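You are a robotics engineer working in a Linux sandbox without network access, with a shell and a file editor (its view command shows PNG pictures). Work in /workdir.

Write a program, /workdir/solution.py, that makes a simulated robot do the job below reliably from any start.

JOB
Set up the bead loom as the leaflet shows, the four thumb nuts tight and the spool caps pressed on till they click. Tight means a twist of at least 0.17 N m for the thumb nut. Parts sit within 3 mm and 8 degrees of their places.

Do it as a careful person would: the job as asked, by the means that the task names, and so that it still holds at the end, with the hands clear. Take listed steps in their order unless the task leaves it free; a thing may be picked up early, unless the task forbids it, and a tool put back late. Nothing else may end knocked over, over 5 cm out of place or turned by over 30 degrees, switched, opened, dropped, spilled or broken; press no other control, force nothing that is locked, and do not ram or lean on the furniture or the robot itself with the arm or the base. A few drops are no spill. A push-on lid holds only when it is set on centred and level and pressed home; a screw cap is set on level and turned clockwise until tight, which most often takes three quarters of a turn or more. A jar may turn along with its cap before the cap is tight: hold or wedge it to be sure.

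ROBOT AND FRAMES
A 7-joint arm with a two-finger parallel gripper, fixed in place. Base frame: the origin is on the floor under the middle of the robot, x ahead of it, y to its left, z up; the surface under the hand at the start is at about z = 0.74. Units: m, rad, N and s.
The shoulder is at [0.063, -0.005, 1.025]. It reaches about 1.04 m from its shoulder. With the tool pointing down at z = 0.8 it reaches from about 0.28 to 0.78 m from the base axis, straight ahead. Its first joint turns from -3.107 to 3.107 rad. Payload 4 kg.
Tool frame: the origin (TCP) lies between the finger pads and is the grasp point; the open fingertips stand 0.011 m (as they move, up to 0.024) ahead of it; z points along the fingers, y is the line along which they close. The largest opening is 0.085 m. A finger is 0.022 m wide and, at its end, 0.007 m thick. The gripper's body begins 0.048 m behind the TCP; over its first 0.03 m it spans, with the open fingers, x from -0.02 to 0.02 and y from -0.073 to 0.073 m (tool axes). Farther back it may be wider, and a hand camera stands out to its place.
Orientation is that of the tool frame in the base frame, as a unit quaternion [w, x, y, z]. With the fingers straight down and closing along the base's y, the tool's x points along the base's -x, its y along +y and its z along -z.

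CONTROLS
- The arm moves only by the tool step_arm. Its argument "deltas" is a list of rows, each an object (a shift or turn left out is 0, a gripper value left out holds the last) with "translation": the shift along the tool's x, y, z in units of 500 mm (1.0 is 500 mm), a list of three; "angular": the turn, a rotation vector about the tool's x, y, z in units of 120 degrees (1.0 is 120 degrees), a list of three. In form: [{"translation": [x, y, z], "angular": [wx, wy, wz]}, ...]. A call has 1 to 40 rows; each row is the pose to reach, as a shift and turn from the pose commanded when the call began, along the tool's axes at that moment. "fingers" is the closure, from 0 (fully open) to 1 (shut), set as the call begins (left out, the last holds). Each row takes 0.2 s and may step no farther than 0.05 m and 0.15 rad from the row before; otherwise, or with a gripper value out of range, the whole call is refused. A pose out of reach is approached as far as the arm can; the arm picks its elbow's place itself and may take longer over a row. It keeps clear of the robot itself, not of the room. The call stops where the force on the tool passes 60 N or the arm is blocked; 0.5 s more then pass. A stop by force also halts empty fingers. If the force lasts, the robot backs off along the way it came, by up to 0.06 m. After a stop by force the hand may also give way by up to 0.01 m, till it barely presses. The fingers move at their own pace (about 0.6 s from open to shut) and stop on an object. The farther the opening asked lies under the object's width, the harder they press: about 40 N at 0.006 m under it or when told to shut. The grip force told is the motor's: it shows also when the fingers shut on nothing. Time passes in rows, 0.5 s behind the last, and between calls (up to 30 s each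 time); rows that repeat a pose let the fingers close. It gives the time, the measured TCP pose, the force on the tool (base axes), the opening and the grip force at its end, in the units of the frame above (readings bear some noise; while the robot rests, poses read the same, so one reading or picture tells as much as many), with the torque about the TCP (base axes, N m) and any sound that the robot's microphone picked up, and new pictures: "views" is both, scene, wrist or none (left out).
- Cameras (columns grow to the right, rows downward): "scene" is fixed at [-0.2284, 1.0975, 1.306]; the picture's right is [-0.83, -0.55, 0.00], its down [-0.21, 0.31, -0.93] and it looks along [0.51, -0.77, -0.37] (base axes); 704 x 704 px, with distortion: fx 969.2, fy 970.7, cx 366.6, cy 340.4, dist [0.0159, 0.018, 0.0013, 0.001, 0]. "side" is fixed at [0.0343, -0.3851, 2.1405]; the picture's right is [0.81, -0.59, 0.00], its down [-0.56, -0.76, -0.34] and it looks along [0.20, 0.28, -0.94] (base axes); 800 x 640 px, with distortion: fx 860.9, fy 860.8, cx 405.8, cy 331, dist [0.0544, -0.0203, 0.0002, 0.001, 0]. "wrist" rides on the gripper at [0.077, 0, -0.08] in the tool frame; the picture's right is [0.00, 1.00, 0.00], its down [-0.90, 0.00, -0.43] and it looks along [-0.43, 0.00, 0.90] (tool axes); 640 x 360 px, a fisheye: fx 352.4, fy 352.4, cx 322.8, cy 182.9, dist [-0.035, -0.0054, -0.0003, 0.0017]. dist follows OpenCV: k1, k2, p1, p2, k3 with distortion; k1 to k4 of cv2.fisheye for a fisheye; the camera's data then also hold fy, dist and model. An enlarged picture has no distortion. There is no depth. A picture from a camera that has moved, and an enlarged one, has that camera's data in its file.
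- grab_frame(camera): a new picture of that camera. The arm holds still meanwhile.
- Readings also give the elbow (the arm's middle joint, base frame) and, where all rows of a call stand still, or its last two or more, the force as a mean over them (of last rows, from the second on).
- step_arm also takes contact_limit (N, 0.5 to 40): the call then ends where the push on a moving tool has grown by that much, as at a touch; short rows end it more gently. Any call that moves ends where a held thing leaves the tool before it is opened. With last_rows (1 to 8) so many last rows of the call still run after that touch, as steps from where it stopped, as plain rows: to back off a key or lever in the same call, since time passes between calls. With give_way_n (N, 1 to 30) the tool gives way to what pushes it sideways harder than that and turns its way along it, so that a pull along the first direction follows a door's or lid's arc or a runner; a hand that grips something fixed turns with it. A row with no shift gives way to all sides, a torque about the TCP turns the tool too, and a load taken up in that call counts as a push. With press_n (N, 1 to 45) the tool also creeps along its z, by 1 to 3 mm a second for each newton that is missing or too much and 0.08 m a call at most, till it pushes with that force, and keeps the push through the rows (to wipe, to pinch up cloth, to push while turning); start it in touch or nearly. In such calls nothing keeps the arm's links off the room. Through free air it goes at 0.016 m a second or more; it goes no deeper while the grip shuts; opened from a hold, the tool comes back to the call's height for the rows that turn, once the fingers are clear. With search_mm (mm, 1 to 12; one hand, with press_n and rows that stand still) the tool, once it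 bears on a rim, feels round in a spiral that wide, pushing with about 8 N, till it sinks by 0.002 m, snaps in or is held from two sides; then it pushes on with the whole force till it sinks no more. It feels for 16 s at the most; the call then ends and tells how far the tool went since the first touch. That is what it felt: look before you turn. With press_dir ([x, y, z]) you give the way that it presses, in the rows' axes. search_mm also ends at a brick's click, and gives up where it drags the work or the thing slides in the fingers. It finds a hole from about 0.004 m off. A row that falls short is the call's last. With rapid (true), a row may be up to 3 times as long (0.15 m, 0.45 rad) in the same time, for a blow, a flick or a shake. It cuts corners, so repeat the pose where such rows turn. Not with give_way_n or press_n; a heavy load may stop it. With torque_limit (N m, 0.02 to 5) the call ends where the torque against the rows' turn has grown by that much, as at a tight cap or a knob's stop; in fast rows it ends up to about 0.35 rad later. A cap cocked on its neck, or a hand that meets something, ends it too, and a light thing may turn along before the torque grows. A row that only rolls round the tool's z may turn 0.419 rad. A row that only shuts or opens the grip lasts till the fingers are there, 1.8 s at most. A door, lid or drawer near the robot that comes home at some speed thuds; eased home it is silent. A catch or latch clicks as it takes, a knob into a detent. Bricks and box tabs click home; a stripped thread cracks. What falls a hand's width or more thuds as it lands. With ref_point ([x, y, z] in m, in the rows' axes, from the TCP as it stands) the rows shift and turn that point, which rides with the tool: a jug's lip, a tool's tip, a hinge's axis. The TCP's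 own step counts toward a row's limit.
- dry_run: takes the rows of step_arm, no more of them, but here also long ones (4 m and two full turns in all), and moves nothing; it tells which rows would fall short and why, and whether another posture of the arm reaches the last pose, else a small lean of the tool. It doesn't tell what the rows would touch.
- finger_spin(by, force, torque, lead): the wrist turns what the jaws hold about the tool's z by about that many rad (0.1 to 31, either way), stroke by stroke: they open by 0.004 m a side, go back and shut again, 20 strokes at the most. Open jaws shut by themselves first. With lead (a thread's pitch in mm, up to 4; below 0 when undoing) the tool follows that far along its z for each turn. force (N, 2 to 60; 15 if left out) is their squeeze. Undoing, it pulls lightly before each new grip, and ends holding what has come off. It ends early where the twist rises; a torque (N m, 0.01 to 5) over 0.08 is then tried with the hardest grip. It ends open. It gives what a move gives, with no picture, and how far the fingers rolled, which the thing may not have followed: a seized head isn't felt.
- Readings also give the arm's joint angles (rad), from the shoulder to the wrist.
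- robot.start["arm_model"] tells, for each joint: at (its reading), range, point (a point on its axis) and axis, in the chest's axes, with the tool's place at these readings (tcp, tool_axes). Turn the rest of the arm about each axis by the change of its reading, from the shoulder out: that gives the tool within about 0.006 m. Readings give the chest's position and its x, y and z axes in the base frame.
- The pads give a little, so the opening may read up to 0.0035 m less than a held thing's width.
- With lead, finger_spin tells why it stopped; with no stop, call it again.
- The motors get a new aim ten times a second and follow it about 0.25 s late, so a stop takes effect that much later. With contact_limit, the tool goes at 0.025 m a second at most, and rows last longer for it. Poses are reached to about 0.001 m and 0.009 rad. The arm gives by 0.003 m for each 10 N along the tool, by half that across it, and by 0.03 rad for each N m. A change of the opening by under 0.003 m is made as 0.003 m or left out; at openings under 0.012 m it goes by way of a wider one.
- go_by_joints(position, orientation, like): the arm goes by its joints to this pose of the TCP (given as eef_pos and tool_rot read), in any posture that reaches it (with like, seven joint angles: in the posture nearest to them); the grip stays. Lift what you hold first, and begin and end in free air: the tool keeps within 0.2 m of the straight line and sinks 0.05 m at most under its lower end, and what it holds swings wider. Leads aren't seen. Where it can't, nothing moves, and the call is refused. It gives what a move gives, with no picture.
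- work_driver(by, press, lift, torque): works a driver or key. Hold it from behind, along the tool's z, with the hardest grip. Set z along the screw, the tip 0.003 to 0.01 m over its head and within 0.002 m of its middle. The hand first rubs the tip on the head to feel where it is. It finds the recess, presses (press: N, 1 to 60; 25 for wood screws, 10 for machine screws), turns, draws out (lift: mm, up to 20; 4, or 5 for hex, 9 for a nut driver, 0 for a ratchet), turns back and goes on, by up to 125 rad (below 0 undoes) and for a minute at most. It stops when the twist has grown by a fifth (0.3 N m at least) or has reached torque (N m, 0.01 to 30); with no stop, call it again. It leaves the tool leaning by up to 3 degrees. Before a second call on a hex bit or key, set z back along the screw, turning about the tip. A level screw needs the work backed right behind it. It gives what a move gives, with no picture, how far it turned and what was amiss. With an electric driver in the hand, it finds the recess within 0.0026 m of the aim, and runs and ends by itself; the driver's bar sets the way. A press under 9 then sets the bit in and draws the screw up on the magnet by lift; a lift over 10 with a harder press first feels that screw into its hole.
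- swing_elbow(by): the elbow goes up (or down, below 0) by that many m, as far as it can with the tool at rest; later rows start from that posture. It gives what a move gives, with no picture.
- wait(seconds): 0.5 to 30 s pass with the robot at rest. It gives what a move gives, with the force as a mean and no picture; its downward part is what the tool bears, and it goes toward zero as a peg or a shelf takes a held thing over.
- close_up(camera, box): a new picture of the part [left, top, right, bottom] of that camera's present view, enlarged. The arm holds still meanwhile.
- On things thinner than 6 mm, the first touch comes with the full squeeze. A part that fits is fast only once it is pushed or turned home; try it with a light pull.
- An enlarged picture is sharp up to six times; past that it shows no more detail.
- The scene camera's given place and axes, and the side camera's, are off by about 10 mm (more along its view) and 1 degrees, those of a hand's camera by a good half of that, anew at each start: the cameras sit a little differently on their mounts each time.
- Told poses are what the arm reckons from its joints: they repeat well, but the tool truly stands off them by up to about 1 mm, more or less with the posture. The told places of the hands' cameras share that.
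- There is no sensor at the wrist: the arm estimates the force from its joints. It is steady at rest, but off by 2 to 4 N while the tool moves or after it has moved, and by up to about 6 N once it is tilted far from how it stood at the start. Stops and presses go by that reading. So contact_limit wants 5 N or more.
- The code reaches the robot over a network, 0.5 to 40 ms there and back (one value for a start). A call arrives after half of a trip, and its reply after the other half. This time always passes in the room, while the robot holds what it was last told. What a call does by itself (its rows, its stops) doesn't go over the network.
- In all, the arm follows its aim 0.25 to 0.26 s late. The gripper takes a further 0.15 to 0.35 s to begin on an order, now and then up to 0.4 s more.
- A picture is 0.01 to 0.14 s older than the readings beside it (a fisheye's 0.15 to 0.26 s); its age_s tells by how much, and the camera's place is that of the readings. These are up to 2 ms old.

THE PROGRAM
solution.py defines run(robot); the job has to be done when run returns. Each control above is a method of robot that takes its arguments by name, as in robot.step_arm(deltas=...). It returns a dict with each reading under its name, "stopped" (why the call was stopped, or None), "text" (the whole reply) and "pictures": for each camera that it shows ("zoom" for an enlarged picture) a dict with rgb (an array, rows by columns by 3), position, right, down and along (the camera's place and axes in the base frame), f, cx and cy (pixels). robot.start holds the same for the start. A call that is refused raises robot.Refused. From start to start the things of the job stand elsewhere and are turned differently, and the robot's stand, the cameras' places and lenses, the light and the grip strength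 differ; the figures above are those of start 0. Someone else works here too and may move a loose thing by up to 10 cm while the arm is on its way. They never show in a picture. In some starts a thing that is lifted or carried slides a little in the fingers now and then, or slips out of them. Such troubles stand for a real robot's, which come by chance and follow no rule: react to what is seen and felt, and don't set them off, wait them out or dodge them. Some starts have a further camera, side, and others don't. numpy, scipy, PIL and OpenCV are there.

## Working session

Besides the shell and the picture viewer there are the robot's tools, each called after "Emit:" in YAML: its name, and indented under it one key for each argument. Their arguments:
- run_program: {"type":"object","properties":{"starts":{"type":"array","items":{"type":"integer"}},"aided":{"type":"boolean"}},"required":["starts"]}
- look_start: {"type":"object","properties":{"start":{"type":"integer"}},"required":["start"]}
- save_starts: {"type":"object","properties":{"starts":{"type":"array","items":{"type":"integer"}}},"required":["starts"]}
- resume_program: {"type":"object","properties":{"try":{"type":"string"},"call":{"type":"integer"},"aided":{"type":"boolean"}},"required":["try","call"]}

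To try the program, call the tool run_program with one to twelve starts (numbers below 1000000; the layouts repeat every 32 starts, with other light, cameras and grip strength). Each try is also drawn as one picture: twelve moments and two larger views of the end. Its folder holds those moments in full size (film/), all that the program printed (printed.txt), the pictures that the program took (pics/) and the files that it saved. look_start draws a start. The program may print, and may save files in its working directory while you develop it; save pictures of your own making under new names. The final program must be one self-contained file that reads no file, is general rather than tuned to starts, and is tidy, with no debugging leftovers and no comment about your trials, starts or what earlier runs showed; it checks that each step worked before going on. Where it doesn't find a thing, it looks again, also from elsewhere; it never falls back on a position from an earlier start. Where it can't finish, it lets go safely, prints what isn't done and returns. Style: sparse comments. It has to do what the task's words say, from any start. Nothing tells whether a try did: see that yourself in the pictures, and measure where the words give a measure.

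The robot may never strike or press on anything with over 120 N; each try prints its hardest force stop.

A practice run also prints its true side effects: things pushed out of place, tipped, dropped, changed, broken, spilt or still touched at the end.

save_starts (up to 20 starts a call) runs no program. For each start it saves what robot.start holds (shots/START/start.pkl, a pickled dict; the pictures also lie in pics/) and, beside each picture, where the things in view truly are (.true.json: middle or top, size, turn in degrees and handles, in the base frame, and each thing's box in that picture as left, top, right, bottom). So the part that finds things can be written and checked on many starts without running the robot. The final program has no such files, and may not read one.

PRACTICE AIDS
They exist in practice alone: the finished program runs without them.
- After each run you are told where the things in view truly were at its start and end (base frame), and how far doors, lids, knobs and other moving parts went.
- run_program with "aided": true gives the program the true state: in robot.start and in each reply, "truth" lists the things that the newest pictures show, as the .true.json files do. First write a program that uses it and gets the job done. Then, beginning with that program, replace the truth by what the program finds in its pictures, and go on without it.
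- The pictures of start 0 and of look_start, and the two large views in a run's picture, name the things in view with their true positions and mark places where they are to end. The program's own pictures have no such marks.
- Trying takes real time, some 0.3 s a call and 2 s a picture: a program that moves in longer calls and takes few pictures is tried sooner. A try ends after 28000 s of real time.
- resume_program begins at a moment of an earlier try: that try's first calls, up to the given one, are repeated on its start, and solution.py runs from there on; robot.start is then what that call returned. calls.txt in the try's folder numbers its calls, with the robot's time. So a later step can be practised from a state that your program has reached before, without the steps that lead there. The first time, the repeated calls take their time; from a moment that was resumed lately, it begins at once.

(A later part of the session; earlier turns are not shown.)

```bash
cd /workdir; cat src/55_plan.py
```

```text
# ---------------------------------------------------------------- choosing grasps, places and ways

def seat_at(x, y, z, rot=None):
    return frame(np.array([x, y, z]) * MM, rot)


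class Grip:
    """Two opposite sides of a part: the axis between them, their distance, and where (mm) the pads can bear."""

    def __init__(self, axis, width, x=(0, 0), y=(0, 0), z=(0, 0)):
        self.axis, self.width = axis, width * MM
        flat = sum(low < high for low, high in (x, y, z)) > 1
        self.points = np.array(list(itertools.product(*(spread(*ends, 3 if flat else 1) for ends in (x, y, z))))) * MM


class Handling:
    """How a kind is held and fitted. The first grip is the one for fitting, with the fingertips at tip (mm) in
    the part's frame. travel is the way from the mouth to the seat; the last proud mm of it take screwing or
    pressing. rests tells, for the sides that it can rest on, how many moves it then still needs; it falls onto
    such a side from a lean of up to settles degrees. alike holds the turns that leave it the same."""

    def __init__(self, seats, travel, grips, tip, rests, settles, alike, approach=-EZ, alongs=(0,), leans=(0,), proud=0):
        self.seats, self.travel, self.proud, self.grips, self.rests = seats, travel * MM, proud * MM, grips, rests
        self.width, self.settles, self.alike = grips[0].width, settles * DEG, alike
        self.variants = list(itertools.product(alongs, (0, 2), leans))
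        rot = np.array([np.cross(EY, approach), EY, approach]).T
        self.grasp = frame(np.array(tip) * MM - finger_tip(self.width) * approach, rot)


ROUND = spins(np.arange(0, 360, 5) * DEG)
EITHER_END = np.vstack([ROUND, ROUND @ frame(rot=turn(EX * np.pi))])
ENDS_APART = [(-EZ, 0), (EX, 1), (-EX, 1), (EY, 1), (-EY, 1), (EZ, 2)]
CHEEK_TOP = SLOT_FLOOR + 60


def spool_handling(pin):
    return Handling([seat_at(*pin, BED_TOP + 16)], PIN_TOP - BED_TOP,
                    [Grip(EY, 26.5, z=(-15, 15)), Grip(EZ, 32, (-9, 9), (-9, 9))], (0, 0, -2),
                    ENDS_APART[:5] + [(EZ, 0)], 14, EITHER_END)


def tin_handling(well):
    return Handling([seat_at(*well, WELL_FLOOR + 11)], BED_TOP - WELL_FLOOR,
                    [Grip(EY, 38.2, z=(-10, 10)), Grip(EZ, 22, (-12, 12), (-12, 12))], (0, 0, -3), ENDS_APART, 20, ROUND)


# In the leaflet's order.
HANDLING = {
    CHEEK: Handling([seat_at(x + 10 * np.sign(x), y, CHEEK_TOP - 30, turn(EZ * np.pi * (x < 0))) for x, y in RODS],
                    ROD_TOP - SLOT_FLOOR,
                    [Grip(EY, 16, x=(-24, 24), z=(-28, 28)), Grip(EX, 52, y=(-7.5, 7.5), z=(-28, 28)),
                     Grip(EZ, 60, (-24, 6), (-7.5, 7.5))], (-4, 0, 8), ENDS_APART, 0, spins([0.0]),
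                    alongs=(0, -12, 10), leans=(0, -6, 6, -12, 12)),
    ROLLER: Handling([seat_at(x, 0, CHEEK_TOP - 12, turn(EY * -90 * DEG) @ turn(EX * 90 * DEG)) for x in (-137, 137)], 16,
                     [Grip(EY, 22, z=(-20, 20))], (-6, 0, 0), [(side, 0) for side in (EX, -EX, EY, -EY)], 0, EITHER_END, -EX,
                     alongs=(0, -10, 10)),
    BRIDGE: Handling([seat_at(x, 0, CHEEK_TOP + 6, turn(EZ * 90 * DEG)) for x in (-115, 115)], ROD_TOP - CHEEK_TOP,
                     [Grip(EY, 18, x=(-42, 42), z=(-6, 6)), Grip(EZ, 16, (-24, 24), (-3, 3), (2, 2))], (0, 0, -3),
                     ENDS_APART[:3] + [(EY, 2), (-EY, 2), (EZ, 2)], 0, spins([0, np.pi]), alongs=(0, -10, 10)),
    NUT: Handling([seat_at(*rod, CHEEK_TOP + 20) for rod in RODS], ROD_TOP - CHEEK_TOP - 12,
                  [Grip(EY, 25.8, z=(-1, 7)), Grip(EZ, 16, (-6, 6), (-6, 6))], (0, 0, -1.8), ENDS_APART, 18, ROUND, proud=5.7),
    BLACK_SPOOL: spool_handling(PINS[0]),
    WHITE_SPOOL: spool_handling(PINS[1]),
    CAP: Handling([seat_at(*pin, BED_TOP + 40.5) for pin in PINS], PIN_TOP - BED_TOP - 33.5,
                  [Grip(EY, 16, z=(-7, 4)), Grip(EZ, 14, (-4.5, 4.5), (-4.5, 4.5))], (0, 0, -3.5), ENDS_APART, 20, ROUND, proud=1.6),
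    TEAL_TIN: tin_handling(WELLS[0]),
    RED_TIN: tin_handling(WELLS[1])}

CLEARANCES = np.array([12, 8, 5]) * MM
RELEASE, YAW_STEP, SHOVE_REACH = 8 * MM, 0.1, 70 * MM
CARRY_HEIGHT, FLIGHT_HEIGHT, SAFE_HEIGHT = 30 * MM, 80 * MM, 180 * MM


class Grasp:
    """pose is the part's pose, and hold the tool's pose in that frame. A direct grasp serves for fitting the part."""

    def __init__(self, pose, hold, width, opening, worth, direct=False):
        self.pose, self.hold, self.width, self.opening, self.worth, self.direct = pose, hold, width, opening, worth, direct


def way_out(tools):
    """Upward, but square to the line along which the fingers close."""
    closing = tools[..., :3, 1]
    return unit(EZ - closing * closing[..., 2:])


def raised(tools, ways):
    return frames(tools[:, :3, 3] + ways, tools[:, :3, :3])


def lean_of(tools):
    return np.arccos(np.clip(-tools[..., 2, 2], -1, 1))


class Planner:
    def __init__(self, kinematics, scene, random, without=None):
        self.kinematics, self.scene, self.random = kinematics, scene, random
        self.space = Space(scene, without)

    def ease(self, tools, rise):
        """How well (0 to 1) the arm reaches the poses and the air above them; below 0 where it doesn't."""
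        room = np.minimum(*(self.kinematics.postures(poses)[1] for poses in (tools, raised(tools, rise * EZ))))
        return np.minimum(room - 0.03, 0.3) / 0.3

    def access(self, tools, width):
        """The worth of closing the fingers at each pose (-inf where there's no room), and the opening to come with."""
        worth, openings = np.full(len(tools), -np.inf), np.zeros(len(tools))
        ease = self.ease(tools, 0.07)
        free = np.flatnonzero(ease > 0)
        free = free[self.space.room(tools[free], hand_points(width)) > 0]
        for clearance in CLEARANCES:
            points = hand_points(width + clearance)
            room = np.min([self.space.room(raised(tools[free], rise * way_out(tools[free])), points) for rise in (0, 0.015, 0.04)], 0)
            value = np.where(room > 0, np.minimum(room, 4 * MM) / (3 * MM) + clearance / (5 * MM) + ease[free], -np.inf)
            openings[free[value > worth[free]]] = width + clearance
            worth[free] = np.maximum(worth[free], value)
        return worth - (lean_of(tools) / (50 * DEG)) ** 2, openings

    def seating(self, kind, seats, hold):
        """The best of the seats for a part that is held so: worth, seat, and the part's pose in the bed's frame."""
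        handling, best = HANDLING[kind], (-np.inf, None, None)
        for seat in seats:
            poses = seat @ handling.alike
            tools = self.scene.bed @ poses @ hold
            leans = lean_of(tools)
            poses, tools = (array[leans < min(leans.min() + 2 * DEG, 30 * DEG)] for array in (poses, tools))
            if len(tools):
                room = self.space.room(tools, hand_points(handling.width + RELEASE))
                ease = self.ease(tools, handling.travel + 0.02)
                joints = self.kinematics.postures(tools)[0]
                worth = np.minimum(room, 10 * MM) / (5 * MM) + ease - 0.15 * np.abs(joints[:, 6])
                worth[(room < -MM) | (ease < 0)] = -np.inf
                if worth.max() > best[0]:
                    best = worth.max(), seat, poses[worth.argmax()]
        return best

    def fitting_grasp(self, thing, seats):
        """A grasp with which the part can go straight to one of the seats, or None."""
        handling, best = HANDLING[thing.kind], None
        poses = thing.pose @ handling.alike
        for side, (along, back, lean) in itertools.product((0, np.pi), handling.variants):
            hold = handling.grasp @ frame(np.array([along, 0, -back]) * MM, turn(EY * lean * DEG) @ turn(EZ * side))
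            tools = poses @ hold
            worth, openings = self.access(tools, handling.width)
            worth += self.seating(thing.kind, seats, hold)[0] - 0.05 * abs(along) - 0.4 * back - 0.08 * abs(lean)
            worth -= 0.15 * np.abs(self.kinematics.postures(tools)[0][:, 6]) + 3 * np.abs(tools[:, 2, 1])
            worth[lean_of(tools) > 45 * DEG] = -np.inf
            k = np.argmax(worth + 0.05 * self.random.random(len(worth)))
            if worth[k] > (best.worth if best else -np.inf):
                best = Grasp(poses[k], hold, handling.width, openings[k], worth[k], True)
        return best

    def holds(self, thing, grip, count):
        """Random ways to take the part by that grip: the part's poses, the tool's in them, and how well they hold."""
        random, axis = self.random, thing.pose[:3, 2]
        yaws = random.uniform(0, 2 * np.pi, count) * thing.kind.turned
        if thing.kind.turned and abs(axis[2]) < 0.99:
            yaws[::2] = np.arctan2(thing.pose[2, 1], thing.pose[2, 0])
        poses = thing.pose @ spins(yaws)
        closing, down = grip.axis * random.choice([-1, 1], (count, 1)), -poses[:, 2, :3]
        down = unit(down - closing * dot(down, closing)[:, None])
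        lean = random.uniform(-62, 62, (count, 1)) * DEG
        z = down * np.cos(lean) + np.cross(closing, down) * np.sin(lean)
        x = np.cross(closing, z)
        tips = random.choice(grip.points, count) + (x * random.uniform(-9, 9, (count, 1)) + z * random.uniform(0, 14, (count, 1))) * MM
        depth = dot(tips, z)[:, None] - z @ grip.points.T
        inside = np.minimum(11 * MM - np.abs(x @ grip.points.T - dot(tips, x)[:, None]), np.minimum(depth, 37 * MM - depth))
        bearing = np.clip(inside / (4 * MM), 0, 1).sum(1)
        sunk, aside = (dot(tips, axis)[:, None] - axis @ thing.shape.rims.T for axis in (z, x))
        in_palm = (sunk > np.where(np.abs(aside) < 25 * MM, 38 * MM, 95 * MM)).any(1)
        keep = (bearing > 2.5) & (np.abs(dot(closing, poses[:, 2, :3])) < 0.6) & ~in_palm
        holds = frames(tips - finger_tip(grip.width) * z, np.stack([x, closing, z], -1))
        worth = 2.5 * np.minimum(bearing, 8) / 8 - norm(tips - 8 * MM * z) / 0.04 - 3 * np.abs(dot(closing, poses[:, 2, :3]))
        return poses[keep], holds[keep], worth[keep]

    def landings(self, thing, holds, width):
        """For each hold, the best way to set the part down: worth, pitch, the TCP's height and the moves left."""
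        handling, hand = HANDLING[thing.kind], hand_points(width)
        best = np.tile([-np.inf, 0, 0, 0], (len(holds), 1))
        for (side, moves), share in itertools.product(handling.rests, (0, 0.5, 1)):
            down = side @ holds[:, :3, :3]
            upright = np.arctan2(-down[:, 0], down[:, 2])
            pitch = upright - np.sign(upright) * np.minimum(np.abs(upright), share * handling.settles)
            fits = np.flatnonzero((np.abs(down[:, 1]) < 0.04) & (pitch > -46 * DEG) & (pitch < 60 * DEG))
            pitch = pitch[fits]
            down = np.stack([-np.sin(pitch), 0 * pitch, np.cos(pitch)], -1)
            inward = (holds[fits, :3, :3] @ down[..., None])[..., 0]
            part = (inward @ thing.shape.rims.T).max(1) - dot(inward, holds[fits, :3, 3])
            drop = np.maximum((down @ hand[:, :3].T + hand[:, 3]).max(1) + 0.3 * MM - part, 0)
            worth = -12 * moves - drop / (1.5 * MM) - 1.5 * share ** 2 - (pitch / (50 * DEG)) ** 2
            tall = (thing.shape.rims @ side).max() > 20 * MM
            better = (worth > best[fits, 0]) & (drop < (1 * MM if tall else 5 * MM))
            best[fits[better]] = np.stack([worth, pitch, part + drop, moves + 0 * pitch], -1)[better]
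        return best

    def spots(self, thing, hold, width, pitch, height, moves):
        """Tool poses, the best first, for setting the part down in a free place."""
        random, count, scene = self.random, 6000, self.scene
        radius, azimuth = random.uniform(0.36, 0.7, count), random.uniform(-75, 75, count) * DEG
        places = np.stack([radius * np.cos(azimuth), radius * np.sin(azimuth), 0 * radius], -1)
        floors = scene.floor[cells_of(places[:, None] + (thing.shape.radius + 12 * MM) * ROUND[::6, :3, 0])]
        places[:, 2] = TABLE + floors.max(1)
        free = self.space.gap(places + 1.5 * MM * EZ) - thing.shape.radius
        keep = (np.ptp(floors, axis=1) == 0) & (free > 10 * MM) & (places[:, 0] > scene.front + 0.1) & (np.abs(places[:, 1]) < 0.6)
        places, free = np.repeat(places[keep][:600], 4, 0), np.repeat(free[keep][:600], 4)
        rots = turns(EZ, random.uniform(0, 2 * np.pi, len(places))) @ pointing(0, pitch)
        tools = frames(places - (rots @ inv(hold)[:3, 3]) * [1, 1, 0] + (height + 0.2 * MM) * EZ, rots)
        room, ease = self.space.room(tools, hand_points(width + RELEASE)), self.ease(tools, 0.07)
        worth = np.minimum(free, 0.05) / 0.015 + np.minimum(room, 0.02) / 0.01 + 2 * ease - norm(places - thing.place) / 0.25
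        worth += np.minimum(places[:, 0] - scene.front, 0.2) / 0.05
        top = (rots @ hold[2, :3]) * [1, 1, 0] * (moves == 1)
        after = frames(places + 0.04 * EZ, turns(EZ, np.arctan2(-top[:, 1], -top[:, 0])) @ pointing(0, 45 * DEG * (moves == 1)))
        worth += 2 * self.ease(after, 0.07) + np.minimum(self.space.room(after, hand_points(width + RELEASE)), 0.01) / 0.005
        worth[(room < 2 * MM) | (ease < 0)] = -np.inf
        return [tools[k] for k in np.argsort(-worth)[:12] if np.isfinite(worth[k])]

    def moving_grasp(self, thing):
        """A grasp with which the part can be set down elsewhere, as near to upright as it can get, or None."""
        options = []
        for grip in 6 * HANDLING[thing.kind].grips:
            poses, holds, worth = self.holds(thing, grip, 2000)
            landings = self.landings(thing, holds, grip.width)
            access, openings = self.access(poses @ holds, grip.width)
            worth += access + landings[:, 0]
            options += [(Grasp(poses[k], holds[k], grip.width, openings[k], worth[k]), landings[k, 1:])
                        for k in np.argsort(-worth)[:2] if np.isfinite(worth[k])]
        options.sort(key=lambda option: -option[0].worth)
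        return next((grasp for grasp, landing in options if self.spots(thing, grasp.hold, grasp.width, *landing)), None)

    def touches(self, thing, count):
        """Random starts for pushing a part from beside it with the shut fingertips, or for dragging it by its top,
        and for each the step that ends the touch."""
        random, rims = self.random, apply(thing.pose, thing.shape.rims) - thing.place * [1, 1, 0]
        column = thing.place + np.arange(0, 0.07, MM)[:, None] * EZ
        top = column[thing.shape.holds(apply(inv(thing.pose), column), MM), 2].max(initial=thing.place[2])
        extents = np.where(np.abs(ROUND[:, :3, 1] @ rims.T) < 7 * MM, ROUND[:, :3, 0] @ rims.T, 0).max(1, keepdims=True)
        which, drags = random.integers(len(ROUND), size=count), random.random((count, 1)) < 0.4
        sides, rots = ROUND[which, :3, 0], turns(EZ, random.uniform(0, 2 * np.pi, count)) @ pointing(0)
        rots = rots @ turns(EY, random.uniform(-45, 65, count) * DEG) @ turns(EX, random.normal(0, 5 * DEG, count))
        beside = sides * (extents[which] + random.uniform(2, 16, (count, 1)) * MM) + (rims[:, 2].min() + random.uniform(3, 8, (count, 1)) * MM) * EZ
        upon = sides * random.uniform(0, 4 * MM, (count, 1)) + (top - 3 * MM) * EZ
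        toes = finger_tip(0.0) * rots[..., 2] - 11 * MM * np.clip(8 * rots[:, 2:, 0], -1, 1) * rots[..., 0]
        starts = frames(thing.place * [1, 1, 0] + np.where(drags, upon, beside) - toes, rots)
        return starts, np.where(drags, 6 * MM * EZ, 2 * MM * sides)

    def shove(self, thing):
        """The start, way and last step of the touch that best brings the part to open ground, or None.
        The hand comes and goes along its own axis."""
        scene, random, points = self.scene, self.random, hand_points(0.0)
        around, alone = Space(scene, hollow=True), Space(scene, thing, hollow=True)

        def passing(free, near, shifts, offs):
            """Those of the starts from which, after the shift, the hand can draw back."""
            for space, back in ((near, 0), (near, 0.3), (near, 0.6), (self.space, 1)):
                tools = raised(starts[free], (shifts + offs - back * SHOVE_REACH * starts[:, :3, 2])[free])
                free = free[(space.room(tools, points) > 0.5 * MM) & (self.ease(tools, 0.05 * back) > 0)]
            return free

        starts, offs = self.touches(thing, 30000)
        some = passing(np.arange(len(starts)), around, 0, offs)
        some = random.choice(some, 5000) if len(some) else some
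        starts, offs = starts[some], offs[some]
        drags = offs[:, 2] > 0
        heads = np.where(drags, random.uniform(0, 2 * np.pi, len(some)), np.arctan2(-offs[:, 1], -offs[:, 0]) + random.normal(0, 0.25, len(some)))
        ways = np.c_[np.cos(heads), np.sin(heads), 0 * heads] * random.uniform(0.015, 0.09, (len(some), 1))
        moves = ways - 6 * MM * unit(ways) * ~drags[:, None]
        free = np.flatnonzero(thing.place[0] + moves[:, 0] > min(scene.front + 0.08, thing.place[0]))
        for share in (1, 0, 0.25, 0.5, 0.75):
            free = free[alone.room(raised(starts[free], share * ways[free]), points) > 0.5 * MM]
        free = passing(passing(free, alone, ways, offs), alone, ways / 2, offs)
        worth = self.relief(thing, moves[free], alone) - (lean_of(starts[free]) / (45 * DEG)) ** 2 - drags[free]
        return max(zip(starts[free], ways[free], offs[free], worth + 2 * random.random(len(free))), key=lambda option: option[3], default=None)

    def relief(self, thing, moves, alone):
        """How much better off the part would be after each of the moves."""
        rims, ends = apply(thing.pose, thing.shape.rims[:60]), thing.place + moves
        rims[:, 2] = np.maximum(rims[:, 2], rims[:, 2].min() + 3 * MM)
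        blocked = np.mean([alone.gap(rims + share * moves[:, None]) == 0 for share in (0.2, 0.4, 0.6, 0.8, 1)], (0, 2))
        room = np.minimum(self.space.gap(rims + moves[:, None]), 0.02).mean(1) + np.minimum(self.space.gap(ends + 0.04 * EZ), 0.05) / 3
        reach = np.minimum(ends[:, 0] - self.scene.front, 0.15) - np.abs(norm(ends[:, :2]) - 0.55)
        return room / 0.005 + reach / 0.03 + norm(moves) / 0.03 - 30 * blocked

    def uprights(self, place, opening):
        """Tool poses all round, straight down at a place, and which of them have room."""
        yaws = np.arctan2(place[1], place[0]) + YAW_STEP * np.arange(24, -25, -1)
        tools = frames(np.tile(place, (len(yaws), 1)), turns(EZ, yaws) @ pointing(0))
        return tools, (self.space.room(tools, hand_points(opening)) > MM) & (self.ease(tools, 0.03) > 0)

    def vantages(self, arm, target, earlier, points):
        """Tool poses, the best first, from which the camera sees the target from a new side."""
        random, count = self.random, 5000
        azimuth = np.arctan2(target[1], target[0])
        leans = random.normal(size=(count, 3)) * [6, 4, 0] - EY * random.uniform(0, 45, (count, 1)) * (random.random((count, 1)) < 0.5)
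        rots = turn(EZ * azimuth) @ turns(leans * DEG, np.ones(count)) @ turns(EZ, random.uniform(-np.pi, np.pi, count)) @ pointing(0)
        local = unit(np.stack([random.uniform(-0.55, 0.55, count), random.uniform(-0.3, 0, count), np.ones(count)], -1))
        sights, distance = (rots @ arm.eye[:3, :3] @ local[..., None])[..., 0], random.uniform(0.17, 0.36, count)
        eyes = target - sights * distance[:, None]
        tools = frames(eyes - rots @ arm.eye[:3, 3], rots)
        joints, ease = self.kinematics.postures(tools)[0], self.ease(tools, 0.01)
        rows = np.maximum(norm(tools[:, :3, 3] - arm.tool[:3, 3]) / ROW_SHIFT, np.abs(joints - arm.joints)[:, 4:].max(1) / ROW_TURN)
        cost = 0.2 * rows + distance / 0.025 - ease + 3 * np.abs(np.arccos(-sights[:, 2]) - 30 * DEG)
        keep = (ease > 0.1) & (sights[:, 2] < -0.6)
        for view in earlier:
            keep &= sights @ unit(target - view.pose[:3, 3]) < np.cos(38 * DEG)
        order = np.flatnonzero(keep)[np.argsort(cost[keep])]
        for k in order[self.space.room(tools[order], points, 0.02) > 0.015]:
            yield tools[k], eyes[k]

    def skim(self, stops, points, height):
        """For each stop, how low the tool may be if the points are to keep that height and clear everything."""
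        poses = self.kinematics.poses_at(stops)
        ends = poses[[0, -1]]
        off = np.array([norm((poses - end)[:, :2, 3]) + 0.1 * norm((poses - end)[:, :3, 0]) for end in ends])
        needed = np.minimum(np.min(self.space.room(ends, points)[:, None] - 2 * MM + 0.3 * off, 0), 0.012)
        under = np.minimum(0.5 * off.min(0), 0.018)
        bottoms = stops[:, 2] + (points[:, :3] @ poses[:, 2, :3].T).min(0)
        rise = np.minimum(np.min(bottoms[[0, -1], None] + 0.6 * off, 0), TABLE + height) - bottoms
        blocked = self.space.room(poses, points, under - rise) < needed
        for step in 0.16 / 2 ** np.arange(6):
            rise[blocked] += step * (self.space.room(poses[blocked], points, (under - rise - step)[blocked]) < needed[blocked])
        return stops[:, 2] + rise + 5 * MM * blocked

    def way(self, first, last, radius, points, height, load):
        """The cost and the stops of a way that swings round at that radius. A load stays low and away from the
        table's edge, so that it doesn't get lost should it slip."""
        vias = [first + share * (last - first) for share in (0.12, 0.88)]
        stops = self.kinematics.paced([first, *(np.r_[radius or via[0], via[1:]] for via in vias), last], 0.35)
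        least = np.maximum(self.skim(stops, points, height), stops[:, 2] * (load is None))
        order = np.arange(len(stops))
        stops[:, 2] = (least - 0.02 * np.abs(order[:, None] - order)).max(1)
        stops = self.kinematics.paced([first, *stops, last], 0.35)
        if load is None:
            return len(stops), stops
        x, _, z = (self.kinematics.poses_at(stops) @ load.pose)[:, :3, 3].T
        return np.sum(0.05 + np.exp((self.scene.front - x) / (z - TABLE + 0.02))), stops

    def route(self, arm, goal, points, load):
        """Rows that bring the tool to the goal clear of everything, or None."""
        first, last = arm.ends(goal)
        for height in (CARRY_HEIGHT if load else FLIGHT_HEIGHT, SAFE_HEIGHT):
            ways = [self.way(first, last, radius, points, height, load) for radius in (None, 0.42, 0.5, 0.58, 0.66)]
            for _, stops in sorted(ways, key=lambda way: way[0]):
                rows = self.kinematics.rows_along(stops, 0.5 if load else 1.0)
                off_wall = self.space.room(raised(rows, 0.5 * EZ), points).min() > -8 * MM
                if off_wall and self.kinematics.trace(arm.joints, rows) is not None:
                    return rows
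        return None
```

```bash
cd /workdir; sed -n 1,330p src/60_job.py
```

```text
# ---------------------------------------------------------------- the job

SURVEY_HEIGHT, SURVEY_SHIFTS = 1.10, (0.0, 0.04, -0.04, 0.08)
PATIENCE = 30
SQUEEZE = 7 * MM
PITCH = HANDLING[NUT].proud / 6
TIGHT, TIPS_APART, PAD_GIVE = 0.23, 6 * MM, 1.6 * MM
BALL = np.array(list(itertools.product((-1, 1), repeat=3))) * 0.75
SLIDES = list(itertools.product(np.arange(-9, 10, 3) * MM, np.arange(-8, 13, 4) * MM, np.arange(-24, 25, 8) * DEG))


class Trouble(Exception):
    """Something isn't as expected, so the table has to be looked over again."""


class Job:
    def __init__(self, robot):
        self.arm = Arm(robot, self.watch_hold)
        self.random = np.random.default_rng(0)
        self.scene = self.held = None
        self.calibrated, self.surveys, self.clicks_spent = False, 0, 0
        self.planners, self.nut_heights = {}, {}

    # ------------------------------------------------------------ moving

    def planner(self, without=None):
        scene = self.scene
        key = b''.join(pose.round(3).tobytes() for _, pose in scene.solids(without=without))
        if key not in self.planners:
            self.planners = dict(list(self.planners.items())[-1:])
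            self.planners[key] = Planner(self.arm.kinematics, scene, self.random, without)
        return self.planners[key]

    def outline(self, opening=None):
        """Points of the hand and of what it holds."""
        points = [hand_points(width) for width in (self.arm.opening, opening) if width is not None]
        if self.held:
            rims = apply(self.held.pose, self.held.shape.rims)
            points.append(np.c_[rims, np.full(len(rims), MM)])
        return np.vstack(points)

    def grips(self, width):
        return -4 * MM < self.arm.opening - width < 2 * MM

    def watch_hold(self):
        if self.held and self.arm.opening < self.held.width - 4 * MM:
            name, self.held = self.held.kind.name, None
            raise Trouble(f'the {name} slipped out of the fingers')

    def renew_grip(self):
        if self.held and 'left the tool' in self.arm.reading['text']:
            self.arm.set_opening(self.held.width - SQUEEZE)

    def try_going(self, goal, opening=None):
        """False if no free way leads to the goal."""
        arm, fingers = self.arm, {} if opening is None else dict(fingers=closure(opening))
        for _ in range(3):
            if abs(arm.joints[2]) > 0.6:
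                arm.call('swing_elbow', by=0.3)
            rows = self.planner().route(arm, goal, self.outline(opening), self.held)
            if rows is None:
                return False
            arrived = arm.follow(rows, 2, **fingers)
            stopped = arm.reading['stopped']
            self.renew_grip()
            if arrived:
                return True
            if stopped and 'left the tool' not in stopped:
                break
            arm.rest()
        raise Trouble('a move fell short')

    def go(self, goal, opening=None):
        if not self.try_going(goal, opening):
            raise Trouble('no free way')

    def feel_down(self, goal, limit=6):
        """Goes gently toward the goal. Tells how far above it the tool ends."""
        self.arm.line(goal, 0.005, contact_limit=limit)
        return self.arm.tool[2, 3] - goal[2, 3]

    def come_to(self, goal):
        """Goes gently down to a pose, and exactly so. False if something is in the way."""
        arrived = any(self.feel_down(goal) < 1.5 * MM for _ in range(2))
        if arrived:
            self.arm.place_exactly(goal)
        return arrived

    def back_off(self, by=0.05):
        self.arm.line(shifted(self.arm.aim, by * way_out(self.arm.aim)), 0.015)

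    def let_go(self):
        """Opens the fingers and leaves the part where it is."""
        arm, held = self.arm, self.held
        arm.rest()
        thing = Thing(held.kind, arm.tool @ held.pose)
        arm.set_opening(min(arm.opening + RELEASE, FULL_OPENING))
        self.scene.loose.append(thing)
        self.held = None
        self.back_off()
        return thing

    # ------------------------------------------------------------ looking

    def sweep(self, shift):
        arm, views = self.arm, []
        radius, wall = 0.52 + shift, self.scene.wall if self.scene else NEAREST_WALL
        rightmost = np.arcsin(max((wall + 0.13) / radius, -0.88))
        stops = [[radius, azimuth, SURVEY_HEIGHT, 0, 0, side * 90 * DEG]
                 for side, first in ((1, 62 * DEG), (-1, rightmost)) for azimuth in np.linspace(first, -side * 40 * DEG, 6)]
        goals = arm.kinematics.poses_at(stops)
        if not (self.scene and self.try_going(goals[0], FULL_OPENING) and abs(arm.joints[2]) < 0.6):
            arm.line(shifted(arm.aim, (SURVEY_HEIGHT - arm.aim[2, 3]) * EZ), fingers=0.0)
            arm.unwind(goals[0])
        for goal in goals:
            if not arm.glide(goal) and not arm.reading['stopped']:
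                arm.call('swing_elbow', by=0.3)
                arm.glide(goal)
            views += [arm.close_up(box) for box in ([70, 0, 330, 260], [316, 0, 576, 260])]
        return views

    def circle_bed(self):
        arm, views = self.arm, []
        middle = self.scene.bed[:3, 3] + 0.03 * EZ
        for yaw, slant in ((-2.7, 35), (-1.5, 5), (-1.5, 38), (0.0, 0), (1.5, 38), (2.7, 5)):
            for distance in (0.36, 0.42):
                goal = arm.viewpoint(middle, distance, np.arctan2(middle[1], middle[0]) + yaw, slant * DEG)
                clear = self.planner().space.room(goal[None], self.outline(), 0.04)[0] > 0.04
                if clear and arm.kinematics.postures(goal)[1] > 0.03 and self.try_going(goal):
                    views += [arm.close_up(box) for box in ([90, 0, 340, 250], [306, 0, 556, 250])]
                    break
        return views

    def survey(self):
        """Looks the whole table over, each time from another line."""
        self.surveys += 1
        wide = self.sweep(SURVEY_SHIFTS[(self.surveys - 1) % len(SURVEY_SHIFTS)])
        scene, before = Scene(wide), self.scene
        scene.find_table(wide)
        rough = scene.find_bed(wide)
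        if self.calibrated:
            scene.bed, scene.fitted = before.bed, before.fitted
            poses = [before.bed] + [rough @ half for half in spins([0, np.pi]) if rough is not None]
            scene.follow_bed(poses, wide, [10, 10, 7, 5, 4, 3, 2, 1.5, 1])
        elif rough is None:
            raise Trouble('the bed is not in sight')
        else:
            scene.bed = rough
        scene.find_leaflet(wide)
        self.scene, self.planners = scene, {}
        views = wide + self.circle_bed()
        if self.calibrated:
            self.track_bed(views)
        elif not scene.settle_bed(scene.bed, views):
            raise Trouble('the bed is not clear to see')
        self.calibrated = True
        scene.find_table(wide)
        scene.find_leaflet(wide)
        scene.find_mats(wide)
        scene.find_clutter(wide)
        self.find_seated(views)
        scene.find_parts(views)
        hunt_parts(scene, views)
        scene.find_clutter(wide)
        self.planners = {}

    def find_seated(self, views):
        """Looks for parts that sit in seats which aren't yet known to be taken."""
        scene, kind = self.scene, self.next_kind()
        scene.read(views, scene.things)
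        for seat in self.open_seats(kind) if kind else []:
            thing = scene.confirm(kind, [shifted(scene.bed @ seat, rise * MM * EZ) for rise in (0, 2.5, 5)], views, scene.solids())
            if thing:
                scene.loose.append(thing)

    def views_around(self, thing):
        """Close pictures of a thing from two sides, with as little in the way as can be."""
        views, others = [], self.scene.solids(thing.place, thing)
        marks = thing.place + thing.shape.radius * np.maximum(BALL * [0.5, 0.5, 0.15], [-1, -1, 0])
        for most_hidden in (0.3, 0.3, 0.7, 0.7):
            vantages = self.planner().vantages(self.arm, thing.place, views, self.outline())
            for tool, eye in itertools.islice(vantages, 200 * (len(views) < 2)):
                hidden = np.any([shape.hides(apply(inv(pose), eye), apply(inv(pose), marks), 0) for shape, pose in others], 0)
                if hidden.mean() < most_hidden and self.try_going(tool):
                    views.append(self.arm.look(thing.place + (thing.shape.radius + 22 * MM) * BALL))
                    break
        self.scene.read(views, [other for other in self.scene.things if other is not thing])
        return views

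    def sightings(self, thing, views):
        """Ever more thorough tries to find a thing anew. Each gives what it found, or None."""
        scene, kind, others = self.scene, thing.kind, self.scene.solids(thing.place, thing)
        homes = [home for seat in self.open_seats(kind) for home in [scene.bed @ seat] if norm(home[:3, 3] - thing.place) < 8 * MM]
        if homes:
            yield scene.confirm(kind, [thing.pose] + homes, views, others)
        yield scene.recognise(kind, thing.place, views, others, thing.pose)
        yield scene.confirm(kind, [thing.pose], views, others)
        yield best_of(scene.candidates(kind, views, thing))
        yield hunt(scene, kind, views, thing)

    def inspect(self, thing):
        """Finds a loose thing anew from close by."""
        views, best = self.views_around(thing), None
        for found in filter(None, self.sightings(thing, views)):
            best = max(best or found, found, key=lambda one: one.merit)
            if best.support > GOOD_SUPPORT or self.seat_of(best) is not None:
                break
        if best is None:
            raise Trouble(f'the {thing.kind.name} is not where it was')
        thing.pose, thing.support = best.pose, best.support
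        if self.scene.on_bed(thing.place):
            self.track_bed(views)

    def see_held(self):
        """Finds how the part lies between the fingers, where it may have slid."""
        held, shape = self.held, self.held.shape
        self.renew_grip()
        view = self.arm.look(apply(self.arm.tool @ held.pose, shape.rims * (1 + 8 * MM / shape.radius)))
        tool, others = view.tool, self.scene.solids(view.tool[:3, 3])
        firm = looseness(np.array([2, 0.3, 1]) * MM, [0.008, 0.06, 0.008], tool[:3, :3])

        def fitted(pose, reaches):
            pose = fit(shape, pose, [view], reaches, firm, others)
            return edge_support(shape, pose, [view], others)[0], pose

        found = [fitted(tool @ held.pose, [1.5, 1, 0.7, 0.5, 0.35, 0.3])]
        if found[0][0] < 0.72:
            pad = frame(0.015 * EZ)
            rough = [fitted(tool @ pad @ frame([x, 0, z], turn(EY * pitch)) @ inv(pad) @ held.pose, [2, 1.3, 0.8]) for x, z, pitch in SLIDES]
            for _, pose in sorted(rough, key=lambda pair: -pair[0])[:5]:
                support, pose = fitted(pose, [1, 0.7, 0.5, 0.35, 0.3])
                found.append((support - 0.04, pose))
        held.support, pose = max(found, key=lambda pair: pair[0])
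        if held.support < 0.42:
            raise Trouble(f'the {held.kind.name} is not clear to see in the fingers')
        held.pose = inv(tool) @ pose

    def track_bed(self, views):
        if not self.scene.follow_bed([self.scene.bed], views, [3, 2, 1.5, 1, 0.6, 0.4, 0.3]):
            raise Trouble('the bed is not where it was')

    # ------------------------------------------------------------ handling

    def pick(self, thing, grasp):
        arm, scene, shape = self.arm, self.scene, thing.shape
        way = way_out(grasp.pose @ grasp.hold)
        self.go(shifted(grasp.pose @ grasp.hold, 0.05 * way), grasp.opening)
        view = arm.look(thing.place + (shape.radius + 12 * MM) * BALL)
        others = scene.solids(thing.place, thing)
        pose = fit(shape, grasp.pose, [view], [2, 1.5, 1, 0.7, 0.5], looseness([1.5 * MM, 1.5 * MM, 0.6 * MM], 0.01), others)
        if edge_support(shape, pose, [view], others)[0] < 0.6 * thing.support:
            return False
        goal = pose @ grasp.hold
        arm.line(shifted(goal, 0.04 * way))
        if self.feel_down(goal) < 2.5 * MM:
            arm.set_opening(grasp.width - SQUEEZE)
            if self.grips(grasp.width):
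                scene.loose.remove(thing)
                self.held = Held(thing.kind, inv(grasp.hold), grasp.width)
                self.held.pose[::2, 3] = (inv(arm.tool) @ pose)[::2, 3]
                rods = TABLE + (ROD_TOP + 10) * MM - apply(pose, shape.rims)[:, 2].min()
                self.back_off(max(0.025, rods * scene.on_bed(thing.place)))
                return True
            arm.set_opening(grasp.opening)
        self.back_off()
        return False

    def set_down(self):
        """Sets the held part down in a free place, as near to upright as it can get."""
        arm, held = self.arm, self.held
        thing, hold = Thing(held.kind, arm.tool @ held.pose), inv(held.pose)
        worth, *landing = self.planner().landings(thing, hold[None], held.width)[0]
        if not np.isfinite(worth):
            landing = 0.0, self.outline()[:, 2].max(), 0
        spots = self.planner().spots(thing, hold, held.width, *landing)
        goal = next((spot for spot in spots if self.try_going(shifted(spot, 0.025 * EZ))), None)
        if goal is None:
            raise Trouble('there is no free place')
        arm.rest()
        arrived = any(self.feel_down(goal) < 6 * MM for _ in range(2))
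        self.let_go()
        if not arrived:
            raise Trouble(f'the {held.kind.name} came down too soon')

    def shove(self, thing):
        """Pushes or drags a part that can't be grasped toward open ground."""
        arm, option = self.arm, self.planner(thing).shove(thing)
        if option is None:
            raise Trouble(f'the {thing.kind.name} cannot be reached')
        start, way, off, _ = option
        back = -SHOVE_REACH * start[:3, 2]
        self.go(shifted(start, off + back), 0.0)
        if arm.line(shifted(start, off), 0.005, contact_limit=10):
            arm.follow([start] + straight(start, shifted(start, way), 0.005), contact_limit=25 if off[2] else 10)
            thing.pose = shifted(thing.pose, (arm.tool - start)[:3, 3] * [0.8, 0.8, 0])
            arm.line(shifted(arm.aim, off))
        arm.line(shifted(arm.aim, back), 0.015)

    def line_up(self, seats):
        """Brings the held part over the best of the seats. Gives its pose in that seat, in the bed's frame, or None
        if it meets something on the way."""
        arm, held, handling = self.arm, self.held, HANDLING[self.held.kind]
        _, _, target = self.planner().seating(held.kind, seats, inv(held.pose))
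        if target is None:
            raise Trouble('no seat is in reach')
        mouth = shifted(self.scene.bed @ target @ inv(held.pose), handling.travel * EZ)
        least = (ROD_TOP + 12) * MM - apply(target, held.shape.rims)[:, 2].min() - handling.travel
        for rise in max(least, 0.02) + np.arange(0, 0.1, 0.01):
            stops = np.array([shifted(mouth, rise * EZ + side * mouth[:3, 1]) for side in (0.025, 0, -0.025)])
            if (self.planner().space.room(stops, self.outline(), 0.012) > 0.006).all():
                break
        sides = sorted(stops[::2], key=lambda stop: norm(stop[:3, 3] - arm.tool[:3, 3]))
        around = self.scene.bed[:3, 3] * EZ + mouth[:3, 3] * [1, 1, 0] + [0.1, 0.1, 0.06] * BALL + 0.06 * EZ
        self.go(sides[0])
        views = [arm.look(around, [(held.shape, held.pose)])]
        arm.line(sides[1], settle=2)
        views.append(arm.look(around, [(held.shape, held.pose)]))
        self.see_held()
        self.track_bed(views)
        _, _, target = self.planner().seating(held.kind, [target], inv(held.pose))
        if target is None:
            raise Trouble(f'the {held.kind.name} has slid too far in the fingers')
        mouth = shifted(self.scene.bed @ target @ inv(held.pose), handling.travel * EZ)
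        arm.line(shifted(mouth, rise * EZ))
        return target if self.come_to(shifted(mouth, 4 * MM * EZ)) else None

    def jiggle(self, pivot, radius):
        """Works the held part to and fro under a light push."""
```

```bash
cd /workdir; sed -n 331,620p src/60_job.py
```

```text
        arm = self.arm
        start, lever = arm.aim, frame(pivot)
        phases = np.linspace(0, 4 * np.pi, 21)
        circles = [lever @ frame([size * np.cos(phase), size * np.sin(phase), -2.5 * MM], turn(EZ * 2 * DEG * np.sin(1.5 * phase)))
                   for phase, size in zip(phases, radius * np.sin(phases / 4) ** 2)]
        arm.follow([circle @ inv(lever) @ start for circle in circles], 1)

    def slide_home(self, target):
        """Lowers the held part into its seat. True if it got there."""
        arm, held, handling = self.arm, self.held, HANDLING[self.held.kind]
        home, above = shifted(self.scene.bed @ target, handling.proud * EZ), arm.aim
        left = (above @ held.pose)[2, 3] - home[2, 3]
        for _ in range(4):
            way = [left]
            while way[-1] > -1.5 * MM:
                careful = way[-1] < 7 * MM or way[-1] > handling.travel - handling.proud - 3 * MM
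                way.append(way[-1] - (1.5 * MM if careful else 5 * MM))
            start = frame([*above[:2, 3], arm.aim[2, 3]], above[:3, :3])
            arm.follow([shifted(start, (z - left) * EZ) for z in way[1:] or way], contact_limit=8)
            self.see_held()
            before, left = left, (arm.tool @ held.pose)[2, 3] - home[2, 3]
            at_mouth = left > handling.travel - handling.proud - 2 * MM
            if left < 2 * MM:
                return True
            if at_mouth and before - left < MM:
                return False
            self.jiggle(apply(home, [-10 * MM * (held.kind is CHEEK), 0, 0]), 2.5 * MM if at_mouth else 1.2 * MM)
            arm.rest()
            left = (arm.tool @ held.pose)[2, 3] - home[2, 3]
        return False

    def fit_held(self, seats):
        for _ in range(3):
            target = self.line_up(seats)
            self.clicks_spent = self.arm.clicks
            if target is not None and self.slide_home(target):
                return self.inspect(self.let_go())
            self.lift_clear()
        raise Trouble(f'the {self.held.kind.name} does not go in')

    def lift_clear(self):
        """Lifts the hand, and what it holds, above the rods."""
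        arm = self.arm
        lowest = apply(arm.tool, self.outline()[:, :3])[:, 2].min()
        arm.line(shifted(arm.aim, max(TABLE + (ROD_TOP + 15) * MM - lowest, 0.01) * EZ), 0.015)

    # ------------------------------------------------------------ securing

    def turning_room(self, thing, place, opening, most):
        """The upright tool pose at a place from which the hand can roll farthest, up to that angle, and how far."""
        tools, free = self.planner(thing).uprights(place, opening)
        if not free.any():
            raise Trouble(f'there is no room for the hand at the {thing.kind.name}')
        first, last = longest_run(free, round(most / YAW_STEP))
        return tools[first], YAW_STEP * (last - first)

    def run_down(self, nut, seat):
        """Runs the nut down its rod, stroke by stroke."""
        arm, handling = self.arm, HANDLING[NUT]
        opening, lowest = handling.width + 10 * MM, (self.scene.bed @ seat @ handling.grasp)[2, 3]
        start, stroke = self.turning_room(nut, np.r_[nut.place[:2], lowest], opening, 3.0)
        if stroke < 0.5:
            raise Trouble('there is no room to turn the nut')
        height = self.nut_heights.get(seat.tobytes(), handling.proud)
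        left, stalls = height / PITCH * 2 * np.pi + 0.3, 0
        self.go(shifted(start, 0.03 * EZ), opening)
        arm.rest()
        if self.feel_down(shifted(start, height * EZ)) > 2.5 * MM:
            raise Trouble('the fingers do not get round the nut')
        while left > 0.1 and stalls < 3:
            arm.rest()
            arm.line(shifted(start, min(left * PITCH / (2 * np.pi), height) * EZ), settle=1)
            arm.set_opening(0.0)
            if not self.grips(handling.width):
                raise Trouble('the nut is not between the fingers')
            asked = min(stroke, left)
            turned = arm.roll(asked, PITCH * asked / (2 * np.pi), torque_limit=0.3)
            arm.set_opening(opening)
            left, stalls = left - turned, stalls + 1 if turned < asked - 0.2 else 0
            self.nut_heights[seat.tobytes()] = max(left, 0) * PITCH / (2 * np.pi)
            if stalls and left < 1.5:
                break
            arm.roll(-turned)
        self.back_off(0.03)

    def twist_top(self, nut, seat):
        """Twists the nut with the fingertips pressed on its top. Gives the torque, and its height over the seat."""
        arm, home = self.arm, self.scene.bed @ seat
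        top = np.r_[nut.place[:2], home[2, 3] + nut.shape.high[2] + finger_tip(TIPS_APART)]
        start, _ = self.turning_room(nut, top, TIPS_APART, 0.8)
        self.go(shifted(start, 0.02 * EZ), TIPS_APART)
        unloaded = np.mean(arm.twist(24))
        arm.place_exactly(shifted(start, 9 * MM * EZ))
        idle = arm.force
        pressed = arm.bear_down(idle + 48 * EZ, top[2] - 5 * MM)
        torque = np.mean(arm.twist(30, idle + 48 * EZ)[12:]) - unloaded if pressed else 0.0
        height = arm.tool[2, 3] - top[2] + PAD_GIVE
        arm.ease_off(idle)
        self.back_off(0.03)
        if height < -3 * MM:
            raise Trouble('the fingertips missed the nut')
        return torque, height

    def tighten(self, nut, seat):
        """Screws the nut on. The pads may slip on its rim before it is tight, so the last twist is given from above.
        True if the nut is down and that twist was hard enough."""
        self.run_down(nut, seat)
        for _ in range(3):
            torque, height = self.twist_top(nut, seat)
            if not 0.5 * TIGHT < torque < TIGHT:
                break
        self.nut_heights[seat.tobytes()] = np.clip(height, 0.2 * MM, HANDLING[NUT].proud)
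        nut.pose[2, 3] += height - self.height_over(nut, seat)
        return torque >= TIGHT and height < 1.8 * MM

    def press(self, cap, seat):
        """Presses the cap down with the shut fingertips till it clicks. True if it is home."""
        arm = self.arm
        top = cap.place + (cap.shape.high[2] + finger_tip(0.0)) * EZ
        start, _ = self.turning_room(cap, top, 0.0, 0.0)
        self.go(shifted(start, 0.05 * EZ), 0.0)
        self.come_to(shifted(start, 3 * MM * EZ))
        idle = arm.force
        for force in (20, 35, 52):
            if not arm.bear_down(idle + force * EZ, top[2] - 7 * MM, True) or arm.clicks > self.clicks_spent:
                break
        clicked, self.clicks_spent = arm.clicks > self.clicks_spent, arm.clicks
        arm.ease_off(idle)
        self.back_off(0.06)
        self.inspect(cap)
        return self.sits_in(cap, seat) and (clicked or self.height_over(cap, seat) < 0.5 * MM)

    # ------------------------------------------------------------ the order of things

    def open_seats(self, kind):
        taken = [pose[:3, 3] for other, pose in (self.scene.fitted if self.scene else []) if other is kind]
        return [seat for seat in HANDLING[kind].seats if all(norm(seat[:3, 3] - place) > 0.02 for place in taken)]

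    def next_kind(self):
        return next((kind for kind in HANDLING if self.open_seats(kind)), None)

    def height_over(self, thing, seat):
        return thing.place[2] - (self.scene.bed @ seat)[2, 3]

    def sits_in(self, thing, seat):
        """A nut or cap counts as soon as it is on its rod, since lifting it might lift the bed."""
        handling = HANDLING[thing.kind]
        off = inv(self.scene.bed) @ thing.pose
        shift = off[:3, 3] - seat[:3, 3]
        if handling.proud:
            return norm(shift[:2]) < 5 * MM and -5 * MM < shift[2] < handling.proud + 5 * MM
        alike = np.einsum('kij,ij->k', (seat @ handling.alike)[:, :3, :3], off[:3, :3]).max()
        return norm(shift[:2]) < 2.9 * MM and abs(shift[2]) < 2.2 * MM and alike > 1 + 2 * np.cos(6 * DEG)

    def best_grasp(self, things):
        """The part that is best taken now and its grasp: straight to a seat, if its turn has come and that can be."""
        kind = self.next_kind()
        for plan in (lambda planner, thing: thing.kind is kind and planner.fitting_grasp(thing, self.open_seats(kind)), Planner.moving_grasp):
            options = [(thing, grasp) for thing in things for grasp in [plan(self.planner(thing), thing)] if grasp]
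            if options:
                return max(options, key=lambda option: option[1].worth)
        return None, None

    def seat_of(self, thing):
        return next((seat for seat in self.open_seats(thing.kind) if self.sits_in(thing, seat)), None)

    def secure(self, thing, seat):
        if not HANDLING[thing.kind].proud or (self.tighten if thing.kind is NUT else self.press)(thing, seat):
            self.scene.loose.remove(thing)
            self.scene.fitted.append((thing.kind, seat))

    def carry(self, thing):
        """Takes the part to a seat, or else to a better place. False if it can't be grasped."""
        self.inspect(thing)
        if self.seat_of(thing) is not None:
            return True
        grasp = self.best_grasp([thing])[1]
        if grasp and self.pick(thing, grasp):
            if grasp.direct:
                self.fit_held(self.open_seats(thing.kind))
            else:
                self.see_held()
                self.set_down()
        return grasp is not None

    def advance(self, kind):
        """Brings one part of that kind a step nearer to being fitted, or takes what hinders that out of the way.
        Parts on or by the bed go first, before they are walled in."""
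        scene = self.scene
        things = [thing for thing in scene.loose if thing.kind is kind]
        for thing in things:
            if self.seat_of(thing) is not None:
                return self.secure(thing, self.seat_of(thing))
        if not things:
            raise Trouble(f'no {kind.name} is in sight')
        movable = [thing for thing in scene.loose if self.seat_of(thing) is None]
        wanted = ([thing for thing in movable if scene.on_bed(thing.place)]
                  or [thing for thing in things if scene.on_bed(thing.place, 0.035)] or things)
        thing = self.best_grasp(wanted)[0] or wanted[self.random.integers(len(wanted))]
        if not self.carry(thing):
            near = [other for other in movable if other is not thing and gap_between(thing, other) < 0.03]
            neighbour = self.best_grasp(near)[0]
            if neighbour:
                self.carry(neighbour)
            else:
                self.shove(thing)

    def look_over(self):
        """Makes sure that the parts that no rod holds are still in their seats."""
        scene = self.scene
        for entry in [entry for entry in scene.fitted if entry[0] in (ROLLER, TEAL_TIN, RED_TIN)]:
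            thing = Thing(entry[0], scene.bed @ entry[1])
            scene.fitted = [other for other in scene.fitted if other is not entry]
            scene.loose.append(thing)
            self.inspect(thing)
            if self.sits_in(thing, entry[1]):
                self.secure(thing, entry[1])

    def get_clear(self):
        """Brings the hand up into free air and puts down what it holds."""
        arm = self.arm
        arm.rest()
        if not self.held:
            arm.set_opening(min(arm.opening + RELEASE, FULL_OPENING))
        if self.scene:
            self.lift_clear()
        if self.held:
            self.set_down()

    def work(self):
        """Goes through the steps. After any trouble it looks the table over and goes on."""
        tries, most, lost, looked_over = 0, 0, True, False
        while tries < PATIENCE and not looked_over:
            tries += 1
            try:
                if lost:
                    self.get_clear()
                    self.survey()
                    lost = False
                elif self.next_kind():
                    self.advance(self.next_kind())
                    lost = tries % 8 == 0
                else:
                    self.look_over()
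                    looked_over, lost = not self.next_kind(), True
            except (Trouble, self.arm.robot.Refused, np.linalg.LinAlgError) as trouble:
                print(f'Looking again: {trouble}.')
                lost = True
            if self.scene and len(self.scene.fitted) > most:
                tries, most = 0, len(self.scene.fitted)

    def lay_down(self):
        if self.held:
            self.feel_down(shifted(self.arm.aim, (TABLE - self.arm.aim[2, 3]) * EZ))
            self.let_go()

    def withdraw(self):
        self.arm.line(shifted(self.arm.aim, max(1.0 - self.arm.aim[2, 3], 0.01) * EZ), settle=2)

    def finish(self):
        """Leaves the hand empty and clear, and tells what isn't done."""
        for step in (self.get_clear, self.lay_down, self.withdraw):
            try:
                step()
            except (Trouble, self.arm.robot.Refused) as trouble:
                print(f'Ending: {trouble}.')
        left = [f'{len(self.open_seats(kind))} x {kind.name}' for kind in HANDLING if self.open_seats(kind)]
        print('Not done: ' + ', '.join(left) + '.' if left else 'The loom is set up.')


def longest_run(free, most):
    """The ends of the longest run of free places, cut down to that length, and as near to the middle as can be."""
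    runs = [(first, last) for first in range(len(free)) for last in range(first, min(first + most + 1, len(free)))
            if free[first:last + 1].all()]
    return max(runs, key=lambda run: (run[1] - run[0], -abs(sum(run) + 1 - len(free))), default=(0, 0))


def run(robot):
    job = Job(robot)
    job.work()
    job.finish()
```

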